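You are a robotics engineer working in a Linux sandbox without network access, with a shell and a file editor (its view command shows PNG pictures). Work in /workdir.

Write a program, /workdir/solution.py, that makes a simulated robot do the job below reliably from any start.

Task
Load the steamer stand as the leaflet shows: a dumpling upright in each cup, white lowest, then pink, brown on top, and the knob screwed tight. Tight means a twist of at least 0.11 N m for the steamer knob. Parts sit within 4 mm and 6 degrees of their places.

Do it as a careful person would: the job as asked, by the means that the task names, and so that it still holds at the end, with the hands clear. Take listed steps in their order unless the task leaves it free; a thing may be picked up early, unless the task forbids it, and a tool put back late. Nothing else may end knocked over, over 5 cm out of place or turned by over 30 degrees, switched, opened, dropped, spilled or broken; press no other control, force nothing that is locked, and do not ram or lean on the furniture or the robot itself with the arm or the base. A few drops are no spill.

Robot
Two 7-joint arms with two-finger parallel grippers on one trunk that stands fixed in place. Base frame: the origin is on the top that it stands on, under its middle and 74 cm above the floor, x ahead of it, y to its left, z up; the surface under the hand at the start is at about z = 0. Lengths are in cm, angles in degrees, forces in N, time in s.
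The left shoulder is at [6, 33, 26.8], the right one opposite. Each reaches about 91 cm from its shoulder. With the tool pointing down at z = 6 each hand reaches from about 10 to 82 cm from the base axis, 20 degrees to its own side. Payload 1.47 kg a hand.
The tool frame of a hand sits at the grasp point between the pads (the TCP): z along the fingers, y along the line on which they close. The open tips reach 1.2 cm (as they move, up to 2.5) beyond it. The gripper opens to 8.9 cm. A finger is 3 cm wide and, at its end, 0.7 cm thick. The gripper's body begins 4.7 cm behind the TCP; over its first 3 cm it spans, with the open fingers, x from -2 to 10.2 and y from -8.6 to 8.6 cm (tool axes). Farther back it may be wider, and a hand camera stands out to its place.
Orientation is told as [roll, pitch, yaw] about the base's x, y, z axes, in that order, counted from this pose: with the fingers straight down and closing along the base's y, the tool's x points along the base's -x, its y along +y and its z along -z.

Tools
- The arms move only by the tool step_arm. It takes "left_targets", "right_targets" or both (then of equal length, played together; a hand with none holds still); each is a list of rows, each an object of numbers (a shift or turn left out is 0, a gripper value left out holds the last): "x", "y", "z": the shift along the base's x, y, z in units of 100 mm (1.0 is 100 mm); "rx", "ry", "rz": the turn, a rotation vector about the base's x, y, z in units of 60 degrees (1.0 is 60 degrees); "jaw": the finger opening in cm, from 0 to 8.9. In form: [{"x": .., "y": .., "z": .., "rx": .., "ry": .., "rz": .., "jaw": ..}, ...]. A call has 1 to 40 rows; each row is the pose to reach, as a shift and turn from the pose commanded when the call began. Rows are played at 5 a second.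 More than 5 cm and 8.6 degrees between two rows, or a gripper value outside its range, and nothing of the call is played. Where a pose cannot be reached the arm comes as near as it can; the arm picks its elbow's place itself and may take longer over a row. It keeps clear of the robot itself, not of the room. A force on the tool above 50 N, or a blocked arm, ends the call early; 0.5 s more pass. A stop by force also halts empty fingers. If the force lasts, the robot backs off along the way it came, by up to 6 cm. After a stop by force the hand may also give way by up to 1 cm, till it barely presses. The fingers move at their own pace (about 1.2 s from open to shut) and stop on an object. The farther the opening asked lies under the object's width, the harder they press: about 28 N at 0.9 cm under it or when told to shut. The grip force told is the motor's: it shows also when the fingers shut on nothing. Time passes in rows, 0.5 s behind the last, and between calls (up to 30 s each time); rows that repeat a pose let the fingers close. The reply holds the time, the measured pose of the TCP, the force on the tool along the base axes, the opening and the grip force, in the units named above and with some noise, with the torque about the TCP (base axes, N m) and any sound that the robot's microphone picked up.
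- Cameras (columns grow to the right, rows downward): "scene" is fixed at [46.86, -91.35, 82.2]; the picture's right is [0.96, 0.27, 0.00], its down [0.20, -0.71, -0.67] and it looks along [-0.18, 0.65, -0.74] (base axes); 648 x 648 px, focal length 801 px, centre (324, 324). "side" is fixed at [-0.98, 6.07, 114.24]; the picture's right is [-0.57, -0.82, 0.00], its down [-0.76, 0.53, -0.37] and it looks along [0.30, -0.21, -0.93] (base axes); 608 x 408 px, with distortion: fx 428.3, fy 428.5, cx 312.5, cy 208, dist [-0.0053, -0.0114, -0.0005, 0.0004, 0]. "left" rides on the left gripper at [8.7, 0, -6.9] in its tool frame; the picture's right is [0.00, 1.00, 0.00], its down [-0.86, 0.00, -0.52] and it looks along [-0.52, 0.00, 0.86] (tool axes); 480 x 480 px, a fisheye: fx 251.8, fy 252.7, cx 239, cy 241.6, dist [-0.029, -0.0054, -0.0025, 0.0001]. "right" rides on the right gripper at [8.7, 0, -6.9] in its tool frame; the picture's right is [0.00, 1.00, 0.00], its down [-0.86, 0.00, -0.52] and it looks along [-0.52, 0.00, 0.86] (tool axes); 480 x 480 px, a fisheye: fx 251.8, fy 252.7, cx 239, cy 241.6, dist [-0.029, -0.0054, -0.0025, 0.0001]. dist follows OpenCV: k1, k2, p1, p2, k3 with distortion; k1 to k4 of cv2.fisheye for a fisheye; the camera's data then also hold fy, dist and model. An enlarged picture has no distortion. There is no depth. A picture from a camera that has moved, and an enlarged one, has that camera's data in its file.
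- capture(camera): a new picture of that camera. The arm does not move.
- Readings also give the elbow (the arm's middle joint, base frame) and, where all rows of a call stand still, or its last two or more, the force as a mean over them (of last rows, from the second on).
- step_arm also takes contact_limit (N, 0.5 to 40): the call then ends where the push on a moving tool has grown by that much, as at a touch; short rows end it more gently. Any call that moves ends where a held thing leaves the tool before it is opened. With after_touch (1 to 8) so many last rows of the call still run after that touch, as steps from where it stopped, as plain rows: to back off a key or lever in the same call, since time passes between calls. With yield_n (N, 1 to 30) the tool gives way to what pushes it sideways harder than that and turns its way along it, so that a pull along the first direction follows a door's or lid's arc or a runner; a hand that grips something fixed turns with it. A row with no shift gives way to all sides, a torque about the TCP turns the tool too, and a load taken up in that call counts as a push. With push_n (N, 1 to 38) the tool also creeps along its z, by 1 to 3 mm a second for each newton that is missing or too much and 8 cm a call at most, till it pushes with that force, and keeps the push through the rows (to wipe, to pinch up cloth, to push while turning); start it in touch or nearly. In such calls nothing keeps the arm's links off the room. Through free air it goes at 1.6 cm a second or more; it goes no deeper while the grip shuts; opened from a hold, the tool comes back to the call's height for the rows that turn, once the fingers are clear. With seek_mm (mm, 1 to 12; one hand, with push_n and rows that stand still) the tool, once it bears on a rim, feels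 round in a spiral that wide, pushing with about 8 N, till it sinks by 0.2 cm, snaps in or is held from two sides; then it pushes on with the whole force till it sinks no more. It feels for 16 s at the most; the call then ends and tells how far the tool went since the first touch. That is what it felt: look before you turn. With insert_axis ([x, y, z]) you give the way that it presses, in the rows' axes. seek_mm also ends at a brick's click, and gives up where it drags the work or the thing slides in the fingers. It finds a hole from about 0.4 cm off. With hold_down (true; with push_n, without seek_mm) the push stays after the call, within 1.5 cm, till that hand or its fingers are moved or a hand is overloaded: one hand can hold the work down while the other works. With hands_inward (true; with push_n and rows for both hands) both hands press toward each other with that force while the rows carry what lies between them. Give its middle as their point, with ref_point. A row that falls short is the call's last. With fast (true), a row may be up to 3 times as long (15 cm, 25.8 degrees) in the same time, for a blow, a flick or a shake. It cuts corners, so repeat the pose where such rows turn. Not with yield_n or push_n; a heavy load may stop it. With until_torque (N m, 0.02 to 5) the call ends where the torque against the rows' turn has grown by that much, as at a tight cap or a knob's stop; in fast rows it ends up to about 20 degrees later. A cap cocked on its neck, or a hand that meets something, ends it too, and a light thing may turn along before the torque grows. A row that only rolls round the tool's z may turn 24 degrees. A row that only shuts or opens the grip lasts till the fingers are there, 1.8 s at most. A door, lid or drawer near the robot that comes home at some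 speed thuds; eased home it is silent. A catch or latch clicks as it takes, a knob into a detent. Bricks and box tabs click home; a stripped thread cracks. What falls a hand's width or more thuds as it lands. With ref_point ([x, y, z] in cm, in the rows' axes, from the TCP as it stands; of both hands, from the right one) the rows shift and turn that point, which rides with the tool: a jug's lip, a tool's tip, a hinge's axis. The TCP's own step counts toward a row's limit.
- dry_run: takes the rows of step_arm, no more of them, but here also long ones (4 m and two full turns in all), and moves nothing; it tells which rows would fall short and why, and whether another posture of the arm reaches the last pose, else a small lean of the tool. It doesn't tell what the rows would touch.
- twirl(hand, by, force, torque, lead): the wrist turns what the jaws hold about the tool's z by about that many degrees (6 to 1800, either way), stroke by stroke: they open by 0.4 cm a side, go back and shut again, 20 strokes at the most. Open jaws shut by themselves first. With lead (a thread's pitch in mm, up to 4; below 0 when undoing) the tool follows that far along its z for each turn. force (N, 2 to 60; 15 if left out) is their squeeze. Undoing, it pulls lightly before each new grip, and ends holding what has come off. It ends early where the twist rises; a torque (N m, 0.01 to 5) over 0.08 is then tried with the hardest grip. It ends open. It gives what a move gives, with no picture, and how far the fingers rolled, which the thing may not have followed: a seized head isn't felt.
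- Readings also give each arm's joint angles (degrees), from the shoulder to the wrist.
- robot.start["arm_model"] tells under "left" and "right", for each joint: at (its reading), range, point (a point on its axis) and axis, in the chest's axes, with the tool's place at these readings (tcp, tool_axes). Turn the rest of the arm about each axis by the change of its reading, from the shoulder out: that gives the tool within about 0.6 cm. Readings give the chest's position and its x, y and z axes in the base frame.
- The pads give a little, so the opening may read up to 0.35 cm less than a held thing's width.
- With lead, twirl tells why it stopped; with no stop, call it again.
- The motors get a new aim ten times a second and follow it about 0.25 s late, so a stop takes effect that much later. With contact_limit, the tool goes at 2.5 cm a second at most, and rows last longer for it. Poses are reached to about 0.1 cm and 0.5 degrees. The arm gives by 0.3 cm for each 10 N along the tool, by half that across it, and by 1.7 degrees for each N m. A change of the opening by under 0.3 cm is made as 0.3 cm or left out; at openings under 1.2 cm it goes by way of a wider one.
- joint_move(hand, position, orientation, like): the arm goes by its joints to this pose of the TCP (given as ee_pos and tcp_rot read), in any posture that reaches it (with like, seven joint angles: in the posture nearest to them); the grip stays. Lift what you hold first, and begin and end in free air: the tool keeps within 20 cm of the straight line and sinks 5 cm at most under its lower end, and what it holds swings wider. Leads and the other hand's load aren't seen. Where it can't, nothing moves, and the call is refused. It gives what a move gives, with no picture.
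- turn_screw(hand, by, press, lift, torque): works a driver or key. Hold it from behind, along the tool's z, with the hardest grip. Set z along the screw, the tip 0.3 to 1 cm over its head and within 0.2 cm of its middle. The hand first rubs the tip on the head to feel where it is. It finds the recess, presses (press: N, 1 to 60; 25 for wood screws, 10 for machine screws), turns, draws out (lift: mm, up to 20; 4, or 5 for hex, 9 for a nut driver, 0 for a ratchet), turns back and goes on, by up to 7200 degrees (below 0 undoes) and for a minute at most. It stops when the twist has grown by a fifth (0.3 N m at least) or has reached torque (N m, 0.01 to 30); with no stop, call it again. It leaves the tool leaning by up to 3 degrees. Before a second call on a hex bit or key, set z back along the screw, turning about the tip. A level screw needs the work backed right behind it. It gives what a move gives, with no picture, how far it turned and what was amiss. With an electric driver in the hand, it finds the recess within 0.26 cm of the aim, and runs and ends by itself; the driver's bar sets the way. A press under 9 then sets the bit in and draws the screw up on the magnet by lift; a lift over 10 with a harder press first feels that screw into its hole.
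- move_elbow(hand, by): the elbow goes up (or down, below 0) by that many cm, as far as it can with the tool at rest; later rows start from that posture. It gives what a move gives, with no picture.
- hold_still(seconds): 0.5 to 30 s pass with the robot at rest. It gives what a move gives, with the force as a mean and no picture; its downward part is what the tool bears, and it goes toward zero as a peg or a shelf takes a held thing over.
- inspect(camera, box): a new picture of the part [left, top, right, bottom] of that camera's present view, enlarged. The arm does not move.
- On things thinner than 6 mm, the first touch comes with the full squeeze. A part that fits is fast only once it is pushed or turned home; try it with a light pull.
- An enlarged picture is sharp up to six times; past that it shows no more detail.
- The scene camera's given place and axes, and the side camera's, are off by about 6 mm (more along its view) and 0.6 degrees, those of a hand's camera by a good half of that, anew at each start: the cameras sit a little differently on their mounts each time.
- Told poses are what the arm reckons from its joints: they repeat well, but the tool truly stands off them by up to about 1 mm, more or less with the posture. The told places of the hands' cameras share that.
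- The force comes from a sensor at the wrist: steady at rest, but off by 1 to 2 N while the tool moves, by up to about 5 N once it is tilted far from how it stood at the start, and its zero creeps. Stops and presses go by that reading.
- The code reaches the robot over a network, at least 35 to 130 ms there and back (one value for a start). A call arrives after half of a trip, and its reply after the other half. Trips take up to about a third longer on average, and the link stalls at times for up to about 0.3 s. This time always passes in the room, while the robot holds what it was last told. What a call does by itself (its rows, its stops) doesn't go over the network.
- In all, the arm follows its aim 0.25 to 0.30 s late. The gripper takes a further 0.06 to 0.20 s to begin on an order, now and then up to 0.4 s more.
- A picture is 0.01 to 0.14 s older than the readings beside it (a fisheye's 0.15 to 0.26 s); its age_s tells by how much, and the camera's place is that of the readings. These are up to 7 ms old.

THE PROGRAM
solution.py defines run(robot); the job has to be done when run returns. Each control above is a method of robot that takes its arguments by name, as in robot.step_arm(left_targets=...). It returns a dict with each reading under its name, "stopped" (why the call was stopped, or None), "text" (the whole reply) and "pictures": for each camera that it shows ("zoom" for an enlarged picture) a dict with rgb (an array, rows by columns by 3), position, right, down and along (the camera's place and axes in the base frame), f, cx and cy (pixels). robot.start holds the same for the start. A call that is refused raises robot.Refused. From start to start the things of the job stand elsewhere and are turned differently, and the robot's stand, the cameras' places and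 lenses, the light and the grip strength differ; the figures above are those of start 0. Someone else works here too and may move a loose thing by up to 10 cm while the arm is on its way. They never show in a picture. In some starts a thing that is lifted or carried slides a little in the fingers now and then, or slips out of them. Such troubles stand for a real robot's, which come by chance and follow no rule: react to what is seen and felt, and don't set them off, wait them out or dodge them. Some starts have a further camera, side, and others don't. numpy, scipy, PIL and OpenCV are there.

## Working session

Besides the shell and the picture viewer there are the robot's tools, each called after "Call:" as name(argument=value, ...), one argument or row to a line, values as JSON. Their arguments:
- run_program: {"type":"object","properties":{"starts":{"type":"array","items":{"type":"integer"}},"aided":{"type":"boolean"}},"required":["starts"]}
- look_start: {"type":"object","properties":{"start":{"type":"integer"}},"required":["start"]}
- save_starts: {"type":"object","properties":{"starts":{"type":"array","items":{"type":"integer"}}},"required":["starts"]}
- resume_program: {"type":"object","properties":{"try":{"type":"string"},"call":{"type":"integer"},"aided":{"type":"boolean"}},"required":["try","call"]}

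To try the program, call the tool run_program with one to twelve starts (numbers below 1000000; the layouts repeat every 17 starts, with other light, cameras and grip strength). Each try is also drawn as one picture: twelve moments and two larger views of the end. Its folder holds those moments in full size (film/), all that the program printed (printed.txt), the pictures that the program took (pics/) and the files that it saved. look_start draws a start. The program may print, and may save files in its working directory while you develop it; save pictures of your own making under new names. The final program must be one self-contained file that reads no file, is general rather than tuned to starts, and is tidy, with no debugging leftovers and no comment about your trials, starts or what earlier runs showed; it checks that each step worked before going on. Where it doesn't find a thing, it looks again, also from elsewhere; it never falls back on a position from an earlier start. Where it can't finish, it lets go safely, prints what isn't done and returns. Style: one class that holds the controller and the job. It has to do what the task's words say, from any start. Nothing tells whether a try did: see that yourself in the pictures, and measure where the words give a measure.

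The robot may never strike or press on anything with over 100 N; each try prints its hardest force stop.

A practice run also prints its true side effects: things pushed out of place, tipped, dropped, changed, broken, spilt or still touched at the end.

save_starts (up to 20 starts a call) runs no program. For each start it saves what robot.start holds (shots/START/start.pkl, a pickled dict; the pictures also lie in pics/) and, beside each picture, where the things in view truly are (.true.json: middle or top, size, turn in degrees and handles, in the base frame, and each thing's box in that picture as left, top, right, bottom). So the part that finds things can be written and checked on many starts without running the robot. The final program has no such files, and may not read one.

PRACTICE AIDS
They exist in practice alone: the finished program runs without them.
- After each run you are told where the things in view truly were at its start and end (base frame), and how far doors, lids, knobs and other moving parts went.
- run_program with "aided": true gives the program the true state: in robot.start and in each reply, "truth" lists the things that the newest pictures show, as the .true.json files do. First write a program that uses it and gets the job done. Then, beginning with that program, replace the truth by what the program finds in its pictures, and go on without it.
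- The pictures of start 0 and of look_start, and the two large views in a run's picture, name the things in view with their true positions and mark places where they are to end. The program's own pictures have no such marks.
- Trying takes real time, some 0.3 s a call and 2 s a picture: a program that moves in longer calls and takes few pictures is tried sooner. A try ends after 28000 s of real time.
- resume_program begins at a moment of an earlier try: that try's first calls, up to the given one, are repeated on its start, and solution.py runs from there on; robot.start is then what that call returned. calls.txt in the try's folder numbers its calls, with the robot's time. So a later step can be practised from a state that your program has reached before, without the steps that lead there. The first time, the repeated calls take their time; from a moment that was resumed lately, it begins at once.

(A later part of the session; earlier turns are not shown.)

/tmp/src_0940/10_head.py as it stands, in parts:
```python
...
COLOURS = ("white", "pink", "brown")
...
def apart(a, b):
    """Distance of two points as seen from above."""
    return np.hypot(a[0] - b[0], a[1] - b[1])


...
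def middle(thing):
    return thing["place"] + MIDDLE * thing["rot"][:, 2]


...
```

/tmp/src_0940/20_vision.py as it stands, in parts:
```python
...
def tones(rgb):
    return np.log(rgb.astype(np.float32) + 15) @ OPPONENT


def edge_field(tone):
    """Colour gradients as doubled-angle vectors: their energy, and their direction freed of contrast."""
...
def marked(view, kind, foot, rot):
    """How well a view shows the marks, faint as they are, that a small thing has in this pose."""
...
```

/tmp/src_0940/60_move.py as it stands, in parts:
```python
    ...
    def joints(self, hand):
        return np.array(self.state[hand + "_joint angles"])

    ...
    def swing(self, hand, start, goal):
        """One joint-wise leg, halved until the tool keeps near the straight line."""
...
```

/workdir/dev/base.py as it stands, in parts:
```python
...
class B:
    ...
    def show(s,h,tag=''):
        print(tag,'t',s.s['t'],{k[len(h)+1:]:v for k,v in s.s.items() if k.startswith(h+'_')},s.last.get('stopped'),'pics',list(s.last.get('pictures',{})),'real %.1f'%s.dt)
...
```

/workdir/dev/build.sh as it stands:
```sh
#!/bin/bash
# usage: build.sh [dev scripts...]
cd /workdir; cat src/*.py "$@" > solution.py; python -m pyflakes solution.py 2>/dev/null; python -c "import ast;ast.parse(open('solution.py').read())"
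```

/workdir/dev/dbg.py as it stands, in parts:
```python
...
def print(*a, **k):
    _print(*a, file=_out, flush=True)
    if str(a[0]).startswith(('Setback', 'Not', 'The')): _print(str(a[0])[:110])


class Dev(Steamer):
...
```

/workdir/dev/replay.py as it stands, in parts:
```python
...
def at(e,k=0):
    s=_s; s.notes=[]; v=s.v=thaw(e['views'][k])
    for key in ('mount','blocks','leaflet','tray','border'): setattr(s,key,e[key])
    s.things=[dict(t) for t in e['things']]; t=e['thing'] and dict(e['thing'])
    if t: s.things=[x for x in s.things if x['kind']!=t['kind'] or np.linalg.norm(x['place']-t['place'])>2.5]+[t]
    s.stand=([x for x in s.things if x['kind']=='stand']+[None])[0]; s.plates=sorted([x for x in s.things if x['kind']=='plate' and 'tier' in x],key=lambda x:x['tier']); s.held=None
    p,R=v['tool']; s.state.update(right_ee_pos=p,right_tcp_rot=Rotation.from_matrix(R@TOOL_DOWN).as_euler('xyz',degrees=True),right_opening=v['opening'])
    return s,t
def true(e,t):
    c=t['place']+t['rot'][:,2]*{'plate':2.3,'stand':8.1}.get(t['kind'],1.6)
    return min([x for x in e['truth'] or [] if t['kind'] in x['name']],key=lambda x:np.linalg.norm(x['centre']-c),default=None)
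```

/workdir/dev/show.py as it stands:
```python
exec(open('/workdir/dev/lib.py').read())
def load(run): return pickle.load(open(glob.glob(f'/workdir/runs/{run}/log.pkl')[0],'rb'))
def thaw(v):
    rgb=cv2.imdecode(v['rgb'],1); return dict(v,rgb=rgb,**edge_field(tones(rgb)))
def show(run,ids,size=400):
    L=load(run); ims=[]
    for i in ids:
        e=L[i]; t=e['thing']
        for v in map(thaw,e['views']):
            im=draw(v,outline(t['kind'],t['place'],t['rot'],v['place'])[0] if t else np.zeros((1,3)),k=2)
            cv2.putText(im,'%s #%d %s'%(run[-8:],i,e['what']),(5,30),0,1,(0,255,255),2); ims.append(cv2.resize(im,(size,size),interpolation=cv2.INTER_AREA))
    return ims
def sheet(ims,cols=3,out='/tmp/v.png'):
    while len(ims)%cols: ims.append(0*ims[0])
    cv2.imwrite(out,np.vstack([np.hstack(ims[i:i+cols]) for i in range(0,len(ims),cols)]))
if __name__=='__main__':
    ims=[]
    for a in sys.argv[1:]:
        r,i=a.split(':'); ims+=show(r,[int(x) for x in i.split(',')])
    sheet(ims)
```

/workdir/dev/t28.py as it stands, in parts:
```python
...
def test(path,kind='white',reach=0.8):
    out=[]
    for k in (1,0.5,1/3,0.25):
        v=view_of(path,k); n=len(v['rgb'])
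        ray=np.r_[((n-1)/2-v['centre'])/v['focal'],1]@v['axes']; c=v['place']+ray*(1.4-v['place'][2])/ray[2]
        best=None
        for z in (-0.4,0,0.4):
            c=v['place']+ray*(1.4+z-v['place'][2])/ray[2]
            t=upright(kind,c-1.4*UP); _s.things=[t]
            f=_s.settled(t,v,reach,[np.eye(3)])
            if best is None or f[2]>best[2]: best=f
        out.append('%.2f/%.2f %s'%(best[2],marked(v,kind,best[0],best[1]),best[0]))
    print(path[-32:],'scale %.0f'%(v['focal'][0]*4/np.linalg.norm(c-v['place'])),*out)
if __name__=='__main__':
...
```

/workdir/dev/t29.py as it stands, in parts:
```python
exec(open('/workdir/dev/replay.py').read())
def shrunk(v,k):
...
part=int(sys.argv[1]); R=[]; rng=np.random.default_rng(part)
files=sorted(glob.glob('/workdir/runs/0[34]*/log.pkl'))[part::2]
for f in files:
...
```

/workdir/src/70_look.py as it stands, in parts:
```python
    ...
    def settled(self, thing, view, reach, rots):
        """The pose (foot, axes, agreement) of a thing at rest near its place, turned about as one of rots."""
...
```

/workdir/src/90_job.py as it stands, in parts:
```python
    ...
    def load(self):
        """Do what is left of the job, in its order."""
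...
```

```bash
cd /workdir && cat > dev/t30.py <<'E'
exec(open('/workdir/dev/replay.py').read())
def shrunk(v,k):
    rgb=cv2.resize(v['rgb'],None,fx=k,fy=k,interpolation=cv2.INTER_AREA)
    return dict(v,rgb=rgb,focal=v['focal']*k,centre=(v['centre']+.5)*k-.5,**edge_field(tones(rgb)))
H={};M=[]
for f in sorted(glob.glob('/workdir/runs/0[34]*/log.pkl')):
    try: L=pickle.load(open(f,'rb'))
    except Exception: continue
    for i,e in enumerate(L):
        t=e['thing']
        if e['what']=='held': H.setdefault(t['kind'],[]).append((e['support'],f.split('/')[-2],i))
        if e['what']=='measure' and t['kind'] in COLOURS:
            if 'tier' in t: H.setdefault('placed '+t['kind'],[]).append((e['support'],f.split('/')[-2],i))
            if e['support']<0.55 and e['truth']:
                s,t=at(e); m=marked(s.v,t['kind'],t['place'],t['rot'])
                if m>0.45:
                    tr=true(e,t); g=s.settled(t,shrunk(s.v,.5),0.4,[np.eye(3)])
                    print(f.split('/')[-2],i,t['kind'],'sup %.2f marks %.2f halved %.2f'%(e['support'],m,g[2]),'off %.2f -> %.2f tilt %s'%(apart(tr['centre'],t['place']),apart(tr['centre'],g[0]),tr['tilt']) if tr else None, 'scale %.0f'%(s.v['focal'][0]/np.linalg.norm(middle(t)-s.v['place'])))
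for k,v in H.items():
    v.sort(); print(k,len(v),np.quantile([x[0] for x in v],[.01,.05,.5]),[('%.2f'%a,b,c) for a,b,c in v[:5]])
E
timeout 560 python dev/t30.py
```

```text
033_start22 99 pink sup 0.00 marks 0.74 halved 0.88 off 0.35 -> 0.18 tilt 0 scale 68
039_start43 21 white sup 0.54 marks 0.74 halved 0.77 off 0.04 -> 0.04 tilt 0 scale 92
041_start49 86 white sup 0.53 marks 0.71 halved 0.77 off 0.09 -> 0.10 tilt 0 scale 91
046_start49 21 white sup 0.29 marks 0.65 halved 0.38 off 4.94 -> 3.82 tilt 2 scale 25
046_start49 23 white sup 0.24 marks 0.51 halved 0.27 off 1.47 -> 3.33 tilt 2 scale 25
knob 266 [0.73 0.82 0.94] [('0.39', '041_start44', 172), ('0.50', '041_start44', 171), ('0.73', '039_start42', 5), ('0.73', '041_start49', 232), ('0.74', '039_start45', 146)]
plate 284 [0.31 0.65 0.72] [('0.29', '033_start30', 117), ('0.30', '033_start30', 116), ('0.31', '033_start30', 114), ('0.31', '033_start30', 119), ('0.32', '033_start30', 118)]
white 350 [0.26 0.32 0.69] [('0.23', '033_start26', 31), ('0.23', '033_start26', 29), ('0.26', '033_start26', 30), ('0.26', '033_start26', 26), ('0.27', '033_start28', 32)]
placed white 95 [0.73 0.79 0.86] [('0.69', '033_start27', 22), ('0.73', '039_start39', 57), ('0.78', '039_start40', 19), ('0.79', '039_start37', 27), ('0.79', '039_start39', 33)]
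pink 216 [0.44 0.58 0.88] [('0.36', '033_start31', 93), ('0.43', '033_start22', 106), ('0.43', '033_start30', 78), ('0.46', '033_start25', 89), ('0.47', '033_start25', 90)]
placed pink 89 [0.71 0.78 0.84] [('0.70', '033_start22', 109), ('0.71', '039_start36', 77), ('0.73', '039_start43', 80), ('0.75', '033_start22', 80), ('0.77', '039_start37', 72)]
brown 288 [0.54 0.6  0.9 ] [('0.41', '033_start25', 134), ('0.49', '033_start31', 147), ('0.50', '044_start50', 58), ('0.55', '033_start25', 125), ('0.55', '033_start24', 121)]
placed brown 113 [0.68 0.72 0.84] [('0.66', '039_start37', 133), ('0.68', '044_start50', 160), ('0.69', '039_start43', 130), ('0.71', '039_start36', 130), ('0.71', '041_start49', 224)]
```

```bash
cd /workdir && cat > dev/t31.py <<'E'
exec(open('/workdir/dev/replay.py').read())
H=[]
for f in sorted(glob.glob('/workdir/runs/0[34]*/log.pkl')):
    if int(f.split('/')[-2][:3])<36: continue
    try: L=pickle.load(open(f,'rb'))
    except Exception: continue
    for i,e in enumerate(L):
        t=e['thing']
        if e['what']=='held' and t['kind'] in COLOURS: H.append((e['support'],t['kind'],f.split('/')[-2],i))
H.sort(); print(len(H)); 
for h in H[:14]: print('%.2f'%h[0],*h[1:])
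W=[h[0] for h in H if h[1]=='white']; print(len(W),np.quantile(W,[0,.05,.25,.5]))
ims=[]
for h in H[:8]: ims+=show(h[2],[h[3]],330)
sheet(ims,4)
E
timeout 560 python dev/t31.py; grep -h REFUSED runs/04[0-6]*/log.txt runs/039*/log.txt | cut -c1-260 | head -30
```

```text
514
0.49 white 041_start50 32
0.50 brown 044_start50 58
0.54 white 041_start49 87
0.56 brown 044_start50 57
0.57 white 041_start49 66
0.58 white 039_start39 24
0.58 brown 045_start50 9
0.58 white 039_start39 18
0.59 pink 039_start43 77
0.59 brown 036_start3 16
0.59 white 039_start43 38
0.60 white 036_start3 5
0.60 brown 045_start50 108
0.61 brown 045_start50 136
160 [0.49 0.62 0.75 0.83]
       REFUSED joint_move it found no way there; nothing moved [ 122.9   42.7 -134.6  172.    57.3   89.6 -160.8] [  67.16   74.12 -115.77  171.37   66.36  120.83    5.82]
       REFUSED joint_move it found no way there; nothing moved [ 122.9   42.7 -134.6  172.    57.3   89.6 -160.8] [  66.73   76.22 -128.12  167.38   55.87  126.85    8.32]
       REFUSED joint_move it found no way there; nothing moved [  57.4   27.6 -118.2  165.2   98.3  115.3   54.5] [  49.25  -19.82 -122.58  158.78  129.41  109.21  101.74]
       REFUSED joint_move it found no way there; nothing moved [102.1  -7.9 -95.  135.8  89.8  51.5  99.7] [ -9.73  11.74   7.56 124.42  21.54  65.79  35.22]
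       REFUSED joint_move it found no way there; nothing moved [102.1  -7.9 -95.  135.8  89.8  51.5  99.7] [ -9.73  11.74   7.56 124.42  21.54  65.79  35.22]
       REFUSED joint_move it found no way there; nothing moved [102.1  -7.9 -95.  135.8  89.8  51.5  99.7] [-10.08   6.85   7.4  121.62  20.97  73.2   37.44]
       REFUSED joint_move it found no way there; nothing moved [ -7.1   5.1  -5.3 139.7  54.3  57.4  42. ] [ -34.93   19.36   20.85  121.58   41.62   84.7  -144.37]
       REFUSED joint_move it found no way there; nothing moved [ -7.4  -2.1  -5.8 138.9  49.6  62.3  49.2] [ -33.75   25.99   20.14  121.74   40.68   78.92 -147.71]
       REFUSED joint_move it found no way there; nothing moved [ -7.4  -2.1  -5.8 138.9  49.6  62.3  49.2] [ -34.93   19.36   20.85  121.58   41.62   84.7  -144.37]
       REFUSED joint_move it found no way there; nothing moved [ -7.8  -7.8  -6.1 136.5  45.9  67.8  55.8] [ -33.75   25.99   20.14  121.74   40.68   78.92 -147.71]
       REFUSED joint_move it found no way there; nothing moved [ -7.8  -7.8  -6.1 136.5  45.9  67.8  55.8] [ -55.33   23.88   43.05  122.44   35.19   79.62 -139.02]
       REFUSED joint_move it found no way there; nothing moved [ -8.3 -12.1  -6.3 132.7  43.2  73.7  61.7] [ -52.58   31.03   40.39  122.76   32.36   73.18 -141.12]
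       REFUSED joint_move it found no way there; nothing moved [ -8.3 -12.1  -6.3 132.7  43.2  73.7  61.7] [ -55.33   23.88   43.05  122.44   35.19   79.62 -139.02]
       REFUSED joint_move it found no way there; nothing moved [ -8.6 -14.9  -6.6 127.6  41.5  79.8  66.9] [ -52.58   31.03   40.39  122.76   32.36   73.18 -141.12]
       REFUSED joint_move it found no way there; nothing moved [ -8.6 -14.9  -6.6 127.6  41.5  79.8  66.9] [ -42.37   21.91   26.65  129.74   46.82   72.19 -147.13]
       REFUSED joint_move it found no way there; nothing moved [  7.9  19.8   3.7 116.5  16.7  83.7  18.7] [ -35.25   17.2    28.45  126.12   38.83   84.2  -145.71]
       REFUSED joint_move it found no way there; nothing moved [  7.5  14.8   3.8 114.3  16.7  90.7  20.4] [ -33.65   24.41   27.3   126.4    37.15   77.53 -148.44]
       REFUSED joint_move it found no way there; nothing moved [  7.5  14.8   3.8 114.3  16.7  90.7  20.4] [ -35.25   17.2    28.45  126.12   38.83   84.2  -145.71]
       REFUSED joint_move it found no way there; nothing moved [  7.2  11.1   3.8 110.5  16.9  98.   22.3] [ -33.65   24.41   27.3   126.4    37.15   77.53 -148.44]
       REFUSED joint_move it found no way there; nothing moved [  7.2  11.1   3.8 110.5  16.9  98.   22.3] [ -51.17   30.15   45.73  127.33   29.25   72.47 -141.81]
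       REFUSED joint_move it found no way there; nothing moved [  1.   12.1   2.5 128.5  30.   74.6  28.9] [ -44.59   11.65   35.1   133.7    45.76   79.6  -144.99]
       REFUSED joint_move it found no way there; nothing moved [  0.7   6.4   2.3 126.5  29.   81.6  32.2] [ -42.58   20.06   33.74  133.98   43.78   71.87 -147.98]
       REFUSED joint_move it found no way there; nothing moved [  0.7   6.4   2.3 126.5  29.   81.6  32.2] [ -44.59   11.65   35.1   133.7    45.76   79.6  -144.99]
       REFUSED joint_move it found no way there; nothing moved [  0.3   1.9   2.  123.2  28.6  88.7  35.5] [ -42.58   20.06   33.74  133.98   43.78   71.87 -147.98]
       REFUSED joint_move it found no way there; nothing moved [ 37.8  21.7 -16.9 115.7   1.1  97.8  -2. ] [115.6   18.45 -96.88 120.4    6.95  87.07 152.38]
       REFUSED joint_move it found no way there; nothing moved [ 37.8  21.7 -16.9 115.7   1.1  97.8  -2. ] [106.19  20.52 -86.32 125.     9.78  79.43 151.51]
       REFUSED joint_move it found no way there; nothing moved [ 37.8  16.5 -16.9 113.4  -0.2 104.9  -1.3] [106.19  20.52 -86.32 125.     9.78  79.43 151.51]
       REFUSED joint_move it found no way there; nothing moved [ 37.7  12.7 -16.7 109.6  -1.1 112.4  -1. ] [ 97.13  25.67 -76.26 128.11  15.18  72.5  148.53]
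       REFUSED joint_move it found no way there; nothing moved [ 69.9 -18.5  -9.5 137.9   2.9  96.7   8.7] [ 79.89 -70.03  12.65 161.12 -14.08 109.55  71.03]
       REFUSED joint_move it found no way there; nothing moved [ 21.  -38.   -2.2 151.7   2.7  86.2   8.8] [ -35.54 -102.87    1.64  174.74   64.64   20.98  154.4 ]
```

View /tmp/v.png

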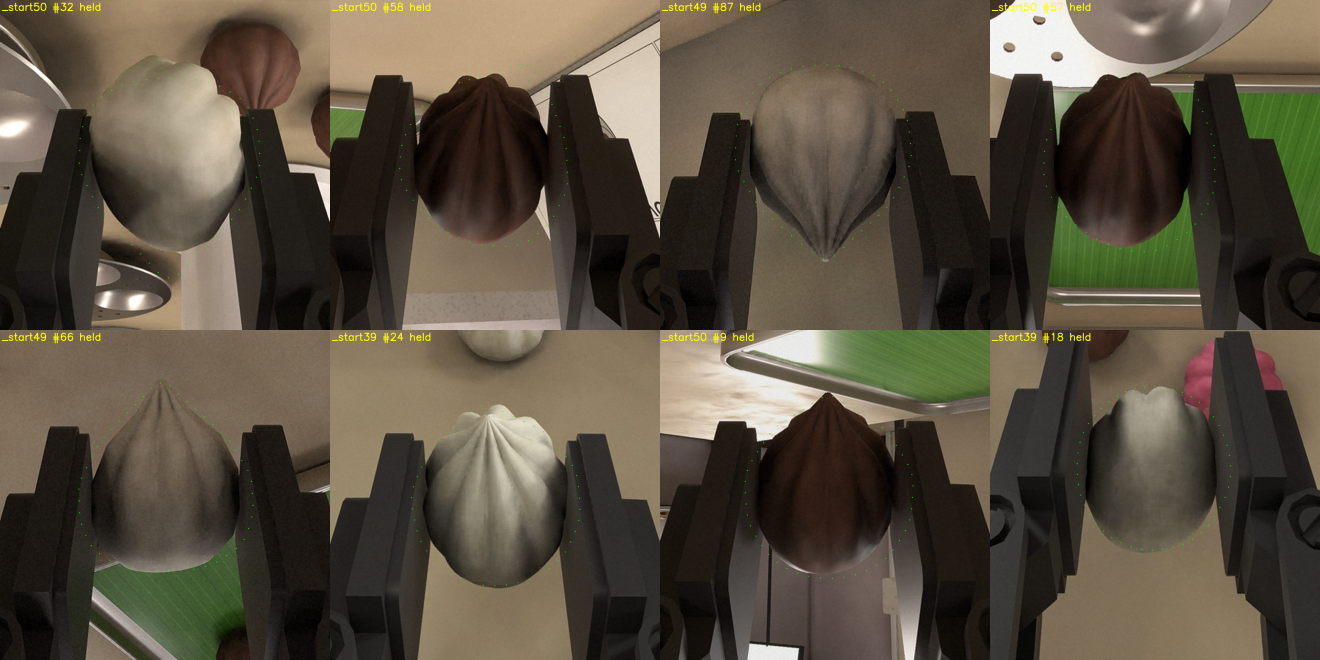

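```bash
cd /workdir && grep -c REFUSED runs/03[6-9]*/log.txt runs/04[0-6]*/log.txt | grep -v ':0'; f=$(grep -l -- "-34.93" runs/0[34]*/log.txt); echo $f; grep -n -A22 -m1 -- "-34.93" $f | cut -c1-190; cat src/40_kin.py | sed -n 1,110p
```

```text
runs/039_start39/log.txt:5
runs/039_start41/log.txt:1
runs/041_start49/log.txt:3
runs/041_start50/log.txt:12
runs/045_start50/log.txt:9
runs/033_start31/log.txt runs/041_start50/log.txt
runs/033_start31/log.txt:259: 856.0 c684 measure  #168 knob [ 23.28 -34.93  15.38] sup 0.90 tilt 0
runs/033_start31/log.txt-260- 859.7 c687 gripped  knob w 2.89 g 27.9 F [0.2, -1.1, -0.2] T [0.06, 0.11, 0.0]
runs/033_start31/log.txt-261- 862.5 c688 stroke   knob 12 w 2.89 g 28.5 F [1.0, -0.7, -0.1] T [0.03, 0.13, 0.01]
runs/033_start31/log.txt-262- 869.8 c694 gripped  knob w 2.89 g 27.7 F [-0.7, -2.5, 0.2] T [0.0, 0.13, -0.02]
runs/033_start31/log.txt-263- 872.6 c695 stroke   knob 13 w 2.89 g 27.9 F [-1.2, 1.1, -0.2] T [0.04, 0.13, -0.02]
runs/033_start31/log.txt-264- 879.6 c701 gripped  knob w 2.89 g 27.9 F [2.3, 2.2, -0.3] T [0.04, 0.09, -0.01]
runs/033_start31/log.txt-265- 882.9 c702 stroke   knob 14 w 2.89 g 28.4 F [0.0, -0.4, 0.0] T [-0.01, 0.0, -0.02]
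runs/033_start31/log.txt-266- 889.9 c708 gripped  knob w 2.89 g 27.7 F [1.9, 1.2, 0.0] T [0.09, 0.08, -0.02]
runs/033_start31/log.txt-267- 892.8 c709 stroke   knob 15 w 2.89 g 28.0 F [-2.8, 1.6, 1.3] T [0.03, 0.1, 0.02]
runs/033_start31/log.txt-268- 897.5 c713 measure  #169 plate [ 23.31 -34.74  10.42] sup 0.90 est-true [0.01 0.06 0.02] tilt 0/0 dyaw 0
runs/033_start31/log.txt-269- 897.5 c714 measure  #170 knob [ 23.34 -34.79  15.33] sup 0.91 tilt 0
runs/033_start31/log.txt-270- 901.3 c717 gripped  knob w 2.89 g 27.8 F [0.7, 0.1, -0.1] T [0.09, 0.06, -0.01]
runs/033_start31/log.txt-271- 904.1 c718 stroke   knob 16 w 2.89 g 28.0 F [-2.7, 1.8, 1.0] T [0.03, 0.12, 0.02]
runs/033_start31/log.txt-272- 911.8 c724 gripped  knob w 2.92 g 27.7 F [2.5, 2.4, -0.2] T [0.1, 0.08, -0.02]
runs/033_start31/log.txt-273- 915.1 c725 stroke   knob 17 w 2.92 g 27.6 F [-3.2, 1.4, 1.2] T [0.07, 0.14, 0.0]
runs/033_start31/log.txt-274- 922.7 c731 gripped  knob w 2.92 g 27.8 F [1.8, 3.7, 1.4] T [0.06, 0.17, -0.01]
runs/033_start31/log.txt-275- 925.6 c732 stroke   knob 18 w 2.92 g 28.0 F [1.3, 2.8, 1.8] T [0.07, 0.16, 0.02]
runs/033_start31/log.txt-276- 932.8 c738 gripped  knob w 2.92 g 28.1 F [2.2, 1.9, -0.1] T [0.13, 0.05, -0.01]
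runs/033_start31/log.txt-277- 935.6 c739 stroke   knob 19 w 2.92 g 27.9 F [-2.9, 0.7, 0.8] T [0.03, 0.09, 0.0]
runs/033_start31/log.txt-278- 939.5 c743 measure  #171 plate [ 23.38 -34.6   10.42] sup 0.93 est-true [0.08 0.1  0.02] tilt 0/0 dyaw -0
runs/033_start31/log.txt-279- 939.5 c744 measure  #172 knob [ 23.38 -34.61  15.15] sup 0.96 tilt 0
runs/033_start31/log.txt-280- 943.3 c747 gripped  knob w 2.92 g 28.0 F [-0.3, -1.7, 0.1] T [0.05, 0.11, -0.02]
runs/033_start31/log.txt-281- 946.1 c748 stroke   knob 20 w 2.92 g 27.7 F [0.2, -1.4, 0.6] T [0.02, -0.02, -0.01]
--
runs/041_start50/log.txt:133:       REFUSED joint_move it found no way there; nothing moved [ -7.1   5.1  -5.3 139.7  54.3  57.4  42. ] [ -34.93   19.36   20.85  121.58   41.62   84.7  -144.
runs/041_start50/log.txt-134-       REFUSED joint_move it found no way there; nothing moved [ -7.4  -2.1  -5.8 138.9  49.6  62.3  49.2] [ -33.75   25.99   20.14  121.74   40.68   78.92 -147.
runs/041_start50/log.txt-135-       REFUSED joint_move it found no way there; nothing moved [ -7.4  -2.1  -5.8 138.9  49.6  62.3  49.2] [ -34.93   19.36   20.85  121.58   41.62   84.7  -144.
runs/041_start50/log.txt-136-       REFUSED joint_move it found no way there; nothing moved [ -7.8  -7.8  -6.1 136.5  45.9  67.8  55.8] [ -33.75   25.99   20.14  121.74   40.68   78.92 -147.
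runs/041_start50/log.txt-137-       REFUSED joint_move it found no way there; nothing moved [ -7.8  -7.8  -6.1 136.5  45.9  67.8  55.8] [ -55.33   23.88   43.05  122.44   35.19   79.62 -139.
runs/041_start50/log.txt-138-       REFUSED joint_move it found no way there; nothing moved [ -8.3 -12.1  -6.3 132.7  43.2  73.7  61.7] [ -52.58   31.03   40.39  122.76   32.36   73.18 -141.
runs/041_start50/log.txt-139-       REFUSED joint_move it found no way there; nothing moved [ -8.3 -12.1  -6.3 132.7  43.2  73.7  61.7] [ -55.33   23.88   43.05  122.44   35.19   79.62 -139.
runs/041_start50/log.txt-140-       REFUSED joint_move it found no way there; nothing moved [ -8.6 -14.9  -6.6 127.6  41.5  79.8  66.9] [ -52.58   31.03   40.39  122.76   32.36   73.18 -141.
runs/041_start50/log.txt-141-       REFUSED joint_move it found no way there; nothing moved [ -8.6 -14.9  -6.6 127.6  41.5  79.8  66.9] [ -42.37   21.91   26.65  129.74   46.82   72.19 -147.
runs/041_start50/log.txt-142- 546.3 c381 held     #63 white [ 43.66 -24.17   7.74] sup 0.80 est-true [ 0.02 -0.12  0.15] tilt 28/32
runs/041_start50/log.txt-143- 557.4 c387 measure  #64 white [ 43.74 -24.47   0.  ] sup 0.71 est-true [ 0.04 -0.07  0.  ] tilt 0/0
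runs/041_start50/log.txt-144- 565.2 c393 measure  #65 white [ 43.75 -24.35   0.  ] sup 0.72 est-true [0.05 0.05 0.  ] tilt 0/0
runs/041_start50/log.txt-145- 567.1 c395 measure  #66 white [ 43.73 -24.38   0.  ] sup 0.66 est-true [0.03 0.02 0.  ] tilt 0/0
runs/041_start50/log.txt-146- 571.8 c398 gripped  white w 2.86 g 7.3 F [-0.1, 0.3, 0.1] T [-0.07, -0.02, 0.01]
runs/041_start50/log.txt-147- 575.5 c401 held     #67 white [ 43.71 -24.37   7.03] sup 0.75 est-true [0.02 0.04 0.03] tilt 0/0
runs/041_start50/log.txt-148- 578.6 c404 measure  #68 plate [ 27.07 -36.17   1.2 ] sup 0.83 est-true [0.07 0.03 0.  ] tilt 0/0 dyaw -0
runs/041_start50/log.txt-149- 581.1 c406 held     #69 white [ 29.76 -39.96   5.48] sup 0.78 est-true [0.06 0.03 0.08] tilt 0/1
runs/041_start50/log.txt-150- 581.1 c407 measure  #70 plate [ 27.1  -36.16   1.21] sup 0.86 est-true [0.1  0.04 0.01] tilt 0/0 dyaw -0
runs/041_start50/log.txt-151- 584.2 c409 lowered  white [ 29.8  -40.02   1.46] [ 29.66 -39.93   1.91] w 2.86 g 7.0 F [-0.2, 0.2, -0.6] T [-0.02, -0.03, 0.0]
runs/041_start50/log.txt-152- 589.9 c414 measure  #71 plate [ 27.07 -36.18   1.18] sup 0.84 est-true [ 0.07  0.02 -0.02] tilt 0/0 dyaw -0
runs/041_start50/log.txt-153- 589.9 c414 measure  #72 white [ 29.74 -39.95   1.46] sup 0.86 est-true [ 0.04 -0.05 -0.04] tilt 0/0
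runs/041_start50/log.txt-154- 589.9 c414 placed   seen 0.09 off 0.15 out 0.07 side -0.13 tilt 0 z 3.1
runs/041_start50/log.txt-155- 595.8 c419 measure  #73 white [ 33.1  -62.73   0.4 ] sup 0.80 est-true [ 0.   -0.03  0.  ] tilt 0/0
    # ------------------------------------------------------------------ kinematics

    def read_arm_model(self, hand):
        """Joint places and axes with all joints at zero, and the links' balls."""
        model = self.robot.start["arm_model"][hand]
        chest = np.array(self.robot.start["chest position"])
        points = np.array(model["point"] + [model["tcp"]]) + chest
        axes, tool = unit(model["axis"]), np.array(model["tool_axes"]).T
        for j in range(6, -1, -1):
            back = Rotation.from_rotvec(-axes[j] * model["at"][j], degrees=True).as_matrix()
            points[j + 1:] = (points[j + 1:] - points[j]) @ back.T + points[j]
            axes[j + 1:] = axes[j + 1:] @ back.T
            tool = back @ tool
        about = np.abs(axes).argmax(1)
        origins = np.vstack([points[0], points[:7]])
        rows = [(link, balls(*row) + [*(points[0] - origins[link]), 0]) for link, *row in LINKS]
        limits = np.array(model["range"], float)
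        limits[5, 0] = 0
        return dict(points=points, about=about, sign=np.sign(axes[range(7), about]), tool=np.round(tool),
                    limits=limits, balls=np.vstack([b for _, b in rows]),
                    link=np.concatenate([[link] * len(b) for link, b in rows]))

    def frames(self, hand, q):
        """Axes and origins of the base, the seven links and the tool for postures q."""
        arm, q = self.arm[hand], np.atleast_2d(q)
        axes, origin = np.empty((len(q), 9, 3, 3)), np.empty((len(q), 9, 3))
        axes[:, 0], origin[:, :2] = np.eye(3), arm["points"][0]
        for j in range(7):
            axes[:, j + 1] = axes[:, j] @ turn(arm["about"][j], arm["sign"][j] * q[:, j])
            origin[:, j + 2] = origin[:, j + 1] + axes[:, j + 1] @ (arm["points"][j + 1] - arm["points"][j])
        axes[:, 8] = axes[:, 7] @ arm["tool"]
        return axes, origin

    def tool_at(self, hand, q):
        axes, origin = self.frames(hand, q)
        return origin[:, 8], axes[:, 8]

    def jacobian(self, hand, axes, origin):
        arm = self.arm[hand]
        spin = np.stack([axes[:, j, :, arm["about"][j]] * arm["sign"][j] for j in range(7)], 1)
        shift = np.cross(spin, origin[:, 8:] - origin[:, 1:8]) / 30
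        return np.concatenate([shift, spin], 2).transpose(0, 2, 1)

    def postures(self, hand, places, rots, step=8.0):
        """Closed-form postures for tool poses, sampled over the last joint: (pose index, joints)."""
        arm = self.arm[hand]
        pts, last = arm["points"], np.arange(-168, 168.1, step)
        upper, fore = pts[3] - pts[0], pts[4] - pts[3]
        places, rots = np.reshape(places, (-1, 3)), np.reshape(rots, (-1, 3, 3))
        index, q7 = np.repeat(np.arange(len(places)), len(last)), np.tile(last, len(places))
        r6 = rots[index] @ arm["tool"].T @ turn(2, -q7)
        wrist = places[index] - pts[0] - r6 @ (pts[7] - pts[4])
        bend = ((wrist ** 2).sum(1) - upper @ upper - fore @ fore) / (2 * np.sqrt((upper @ upper) * (fore @ fore)))
        q4 = np.degrees(np.arccos(np.clip(bend, -1, 1)) + np.arctan2(upper[0], upper[2]) - np.arctan2(fore[0], fore[2]))
        elbow = turn(1, q4)
        w, w3, f3 = unit(wrist), unit(upper + elbow @ fore), elbow[:, :, 2]
        along, n3 = (w3 * f3).sum(1), unit(np.cross(w3, f3))
        # The forearm lies on a cone about the line to the wrist, square to the sixth axis.
        lean = (r6[:, :, 1] * w).sum(1)
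        u = unit(r6[:, :, 1] - w * lean[:, None])
        cos = -along * lean / np.sqrt(np.maximum((1 - along ** 2) * (1 - lean ** 2), 1e-12))
        sin = np.sqrt(np.maximum(1 - cos ** 2, 0))
        valid, found = (abs(bend) < 1) & (abs(cos) < 1), []
        for side in (-1, 1):
            n = np.cross(w, u * cos[:, None] + side * np.cross(w, u) * sin[:, None])
            r3 = np.stack([w, n, np.cross(w, n)], 2) @ np.stack([w3, n3, np.cross(w3, n3)], 1)
            rest = (r3 @ elbow).transpose(0, 2, 1) @ r6
            q1, q3, q5, q6 = np.degrees(np.arctan2(
                [r3[:, 1, 2], r3[:, 2, 1], -rest[:, 0, 1], -rest[:, 2, 0]],
                [r3[:, 0, 2], -r3[:, 2, 0], rest[:, 1, 1], rest[:, 2, 2]]))
            q2 = np.degrees(np.arccos(np.clip(r3[:, 2, 2], -1, 1)))
            found += [np.c_[q1, q2, q3, q4, q5, q6, q7], np.c_[wrap(q1 + 180), -q2, wrap(q3 + 180), q4, q5, q6, q7]]
        q = np.vstack(found) * arm["sign"]
        keep = np.tile(valid, 4) & (self.joint_room(hand, q) > 0)
        return np.tile(index, 4)[keep], q[keep]

    def joint_room(self, hand, q):
        """Degrees left before a joint comes near its stop."""
        limits = self.arm[hand]["limits"]
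        return np.minimum(q - limits[:, 0], limits[:, 1] - q).min(-1) - 5

    def follow(self, hand, q, shift, steps):
        """Postures that the arm passes through when the tool is shifted along a line."""
        q = np.array(np.atleast_2d(q), float)
        start, rot = self.tool_at(hand, q)
        trail, off = [q], np.zeros(len(q))
        for k in range(1, steps + 1):
            for _ in range(3):
                axes, origin = self.frames(hand, q)
                miss = np.c_[(start + np.asarray(shift) * k / steps - origin[:, 8]) / 30,
                             np.cross(axes[:, 8], rot, axis=1).sum(2) / 2]
                jac = self.jacobian(hand, axes, origin)
                gain = np.linalg.solve(jac @ jac.transpose(0, 2, 1) + 1e-4 * np.eye(6), miss[..., None])
                q = q + np.degrees(jac.transpose(0, 2, 1) @ gain)[..., 0]
            off = np.maximum(off, np.linalg.norm(miss, axis=1) * 30)
            trail.append(q)
        return np.stack(trail, 1), off < 0.1

    def awkwardness(self, hand, q):
        """Cost of postures: a low elbow, joints near their stops, nearness to a singularity."""
        axes, origin = self.frames(hand, q)
        jac = self.jacobian(hand, axes, origin)
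        agility = np.sqrt(np.maximum(np.linalg.eigvalsh(jac @ jac.transpose(0, 2, 1))[:, 0], 0))
        return (np.maximum(45 - origin[:, 4, 2], 0) / 12 + np.maximum(15 - self.joint_room(hand, q), 0) / 15
                + np.maximum(0.22 - agility, 0) * 15 + (abs(q[:, 2]) + abs(q[:, 4])) / 200)
```

```bash
cd /workdir && sed -n 128,133p runs/041_start50/log.txt | cut -c1-200; sed -n 366,382p runs/041_start50/calls.txt; cat > solution.py <<'E'
E
cat > dev/e25.py <<'E'


def run(robot):
    s = Dev(robot)
    a = s.joints('right'); b = np.array([-34.93, 19.36, 20.85, 121.58, 41.62, 84.7, -144.37])
    def go(a, b, depth):
        try:
            s.swing('right', a, b); _print('ok', depth, s.joints('right'), b)
        except robot.Refused as e:
            _print('refused', depth, a, b, e)
            if depth > 3: raise
            go(a, (a + b) / 2, depth + 1); go((a + b) / 2, b, depth + 1)
    try: go(a, b, 0)
    except robot.Refused: pass
E
dev/build.sh dev/dbg.py dev/e25.py
```

```text
 520.6 c365 lying    LYING tilt 138 head -92 sup 0.91 upmarks 0.21 merit 1.74 est-true [ 0.   -0.11  0.02] tilt 138/137
 523.4 c367 measure  #61 white [ 45.15 -26.69  -0.05] sup 0.26 est-true [-0.25 -0.09  0.15] tilt 0/137
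 523.4 c367 lying    LYING tilt 137 head -94 sup 0.74 upmarks 0.02 merit 1.63 est-true [ 0.04 -0.11  0.04] tilt 137/137
 529.5 c370 gripped  white w 2.92 g 9.2 F [-0.7, 0.1, -0.4] T [0.07, -0.12, -0.04]
 533.2 c373 held     #62 white [ 45.51 -25.55   9.5 ] sup 0.72 est-true [ 0.03 -0.07  0.06] tilt 136/137
       REFUSED joint_move it found no way there; nothing moved [ -7.1   5.1  -5.3 139.7  54.3  57.4  42. ] [ -34.93   19.36   20.85  121.58   41.62   84.7  -144.37]
366 523.4 s step_arm
367 523.5 s inspect
368 526.5 s step_arm
369 528.5 s step_arm
370 529.5 s step_arm
371 530.9 s step_arm
372 533.2 s step_arm
373 533.3 s inspect
374 534.8 s joint_move
375 536.1 s joint_move
376 537.4 s joint_move
377 538.7 s joint_move
378 544.2 s joint_move
379 545.2 s joint_move
380 546.3 s hold_still
381 546.5 s inspect
382 549.6 s step_arm
```

Call:
resume_program(
  try="041_start50",
  call=373,
)

```text
start 50: the program crashed; ended at 533 s after 0 calls; force stops 0; side effects: ds white0 is still touched; picture: runs/049_start50/film.png
truly, at the start (base frame, cm): steamer stand middle [27.5, -36.4, 8.1], turned -88.0 degrees; steamer plate middle [11.4, -16.6, 2.3], turned 10.0 degrees; white dumpling middle [16.4, -31.6, 1.6], turned 34.0 degrees; white dumpling middle [48.5, -61.9, 2.0], turned -59.0 degrees; white dumpling middle [9.0, -61.4, 1.6], turned -89.0 degrees; white dumpling middle [33.1, -62.7, 2.0], turned 177.0 degrees; steamer plate middle [43.6, -2.3, 2.3], turned -82.0 degrees; pink dumpling middle [17.9, -64.3, 1.6], turned 112.0 degrees; pink dumpling middle [30.4, -55.9, 2.0], turned 164.0 degrees; pink dumpling middle [36.1, -47.2, 1.6], turned -125.0 degrees; pink dumpling middle [31.5, -75.8, 1.6], turned -3.0 degrees; steamer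 plate middle [45.5, -22.2, 2.3], turned -50.0 degrees; brown dumpling middle [16.0, -45.3, 1.6], turned 177.0 degrees; brown dumpling middle [66.3, -59.8, 1.6], turned 46.0 degrees; brown dumpling middle [9.8, -44.3, 1.6], turned -141.0 degrees; brown dumpling middle [60.1, -69.4, 1.6], turned -63.0 degrees
truly, at the end (base frame, cm): steamer stand middle [27.0, -36.2, 8.1], turned -88.0 degrees; steamer plate middle [11.4, -16.6, 2.3], turned 10.0 degrees; white dumpling middle [45.5, -26.6, 8.4], turned 53.0 degrees; white dumpling middle [48.5, -61.9, 2.0], turned -59.0 degrees; white dumpling middle [9.0, -61.4, 1.6], turned -89.0 degrees; white dumpling middle [33.1, -62.7, 2.0], turned 178.0 degrees; steamer plate middle [43.6, -2.3, 2.3], turned -82.0 degrees; pink dumpling middle [17.9, -64.3, 1.6], turned 112.0 degrees; pink dumpling middle [30.4, -55.9, 2.0], turned 164.0 degrees; pink dumpling middle [36.2, -47.2, 1.6], turned -126.0 degrees; pink dumpling middle [31.5, -75.8, 1.6], turned -3.0 degrees; steamer plate middle [27.0, -36.2, 3.5], turned -145.0 degrees; brown dumpling middle [16.0, -45.3, 1.6], turned 177.0 degrees; brown dumpling middle [66.3, -59.8, 1.6], turned 46.0 degrees; brown dumpling middle [9.8, -44.3, 1.6], turned -141.0 degrees; brown dumpling middle [60.1, -69.4, 1.6], turned -63.0 degrees
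Traceback (most recent call last):
  File "solution.py", line 2030, in run
    s = Dev(robot)
  File "solution.py", line 452, in __init__
    self.wide = self.as_view(robot.start["pictures"][self.hand])
                             ~~~~~~~~~~~~~~~~~~~~~~~^^^^^^^^^^^
KeyError: 'right'
```

```bash
cd /workdir && st=$(ls runs/041_start50/state*.pkl | head -1) && sed -i "s#s = Dev(robot)#s = Dev.restore(robot, '/workdir/$st')#" dev/e25.py && dev/build.sh dev/dbg.py dev/e25.py; echo $st
```

```text
runs/041_start50/state115.pkl
```

Call:
resume_program(
  try="041_start50",
  call=373,
)

```text
start 50: the program ran to its end; ended at 538 s after 3 calls; force stops 0; side effects: ds white0 is still touched; picture: runs/050_start50/film.png
truly, at the start (base frame, cm): steamer stand middle [27.5, -36.4, 8.1], turned -88.0 degrees; steamer plate middle [11.4, -16.6, 2.3], turned 10.0 degrees; white dumpling middle [16.4, -31.6, 1.6], turned 34.0 degrees; white dumpling middle [48.5, -61.9, 2.0], turned -59.0 degrees; white dumpling middle [9.0, -61.4, 1.6], turned -89.0 degrees; white dumpling middle [33.1, -62.7, 2.0], turned 177.0 degrees; steamer plate middle [43.6, -2.3, 2.3], turned -82.0 degrees; pink dumpling middle [17.9, -64.3, 1.6], turned 112.0 degrees; pink dumpling middle [30.4, -55.9, 2.0], turned 164.0 degrees; pink dumpling middle [36.1, -47.2, 1.6], turned -125.0 degrees; pink dumpling middle [31.5, -75.8, 1.6], turned -3.0 degrees; steamer plate middle [45.5, -22.2, 2.3], turned -50.0 degrees; brown dumpling middle [16.0, -45.3, 1.6], turned 177.0 degrees; brown dumpling middle [66.3, -59.8, 1.6], turned 46.0 degrees; brown dumpling middle [9.8, -44.3, 1.6], turned -141.0 degrees; brown dumpling middle [60.1, -69.4, 1.6], turned -63.0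 degrees
truly, at the end (base frame, cm): steamer stand middle [27.0, -36.2, 8.1], turned -88.0 degrees; steamer plate middle [11.4, -16.6, 2.3], turned 10.0 degrees; white dumpling middle [43.4, -23.4, 14.1], turned 145.0 degrees; white dumpling middle [48.5, -61.9, 2.0], turned -59.0 degrees; white dumpling middle [9.0, -61.4, 1.6], turned -89.0 degrees; white dumpling middle [33.1, -62.7, 2.0], turned 178.0 degrees; steamer plate middle [43.6, -2.3, 2.3], turned -82.0 degrees; pink dumpling middle [17.9, -64.3, 1.6], turned 112.0 degrees; pink dumpling middle [30.4, -55.9, 2.0], turned 164.0 degrees; pink dumpling middle [36.2, -47.2, 1.6], turned -126.0 degrees; pink dumpling middle [31.5, -75.8, 1.6], turned -3.0 degrees; steamer plate middle [27.0, -36.2, 3.5], turned -145.0 degrees; brown dumpling middle [16.0, -45.3, 1.6], turned 177.0 degrees; brown dumpling middle [66.3, -59.8, 1.6], turned 46.0 degrees; brown dumpling middle [9.8, -44.3, 1.6], turned -141.0 degrees; brown dumpling middle [60.1, -69.4, 1.6], turned -63.0 degrees
refused 0 [ -7.1   5.4  -5.5 139.4  54.3  57.9  42. ] [ -34.93   19.36   20.85  121.58   41.62   84.7  -144.37] it found no way there; nothing moved
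ok 1 [-19.4  12.2   5.9 130.6  48.4  71.6 -51.5] [-21.02  12.38   7.68 130.49  47.96  71.3  -51.19]
ok 1 [ -34.2   19.1   20.1  121.7   41.9   84.8 -144.4] [ -34.93   19.36   20.85  121.58   41.62   84.7  -144.37]
```

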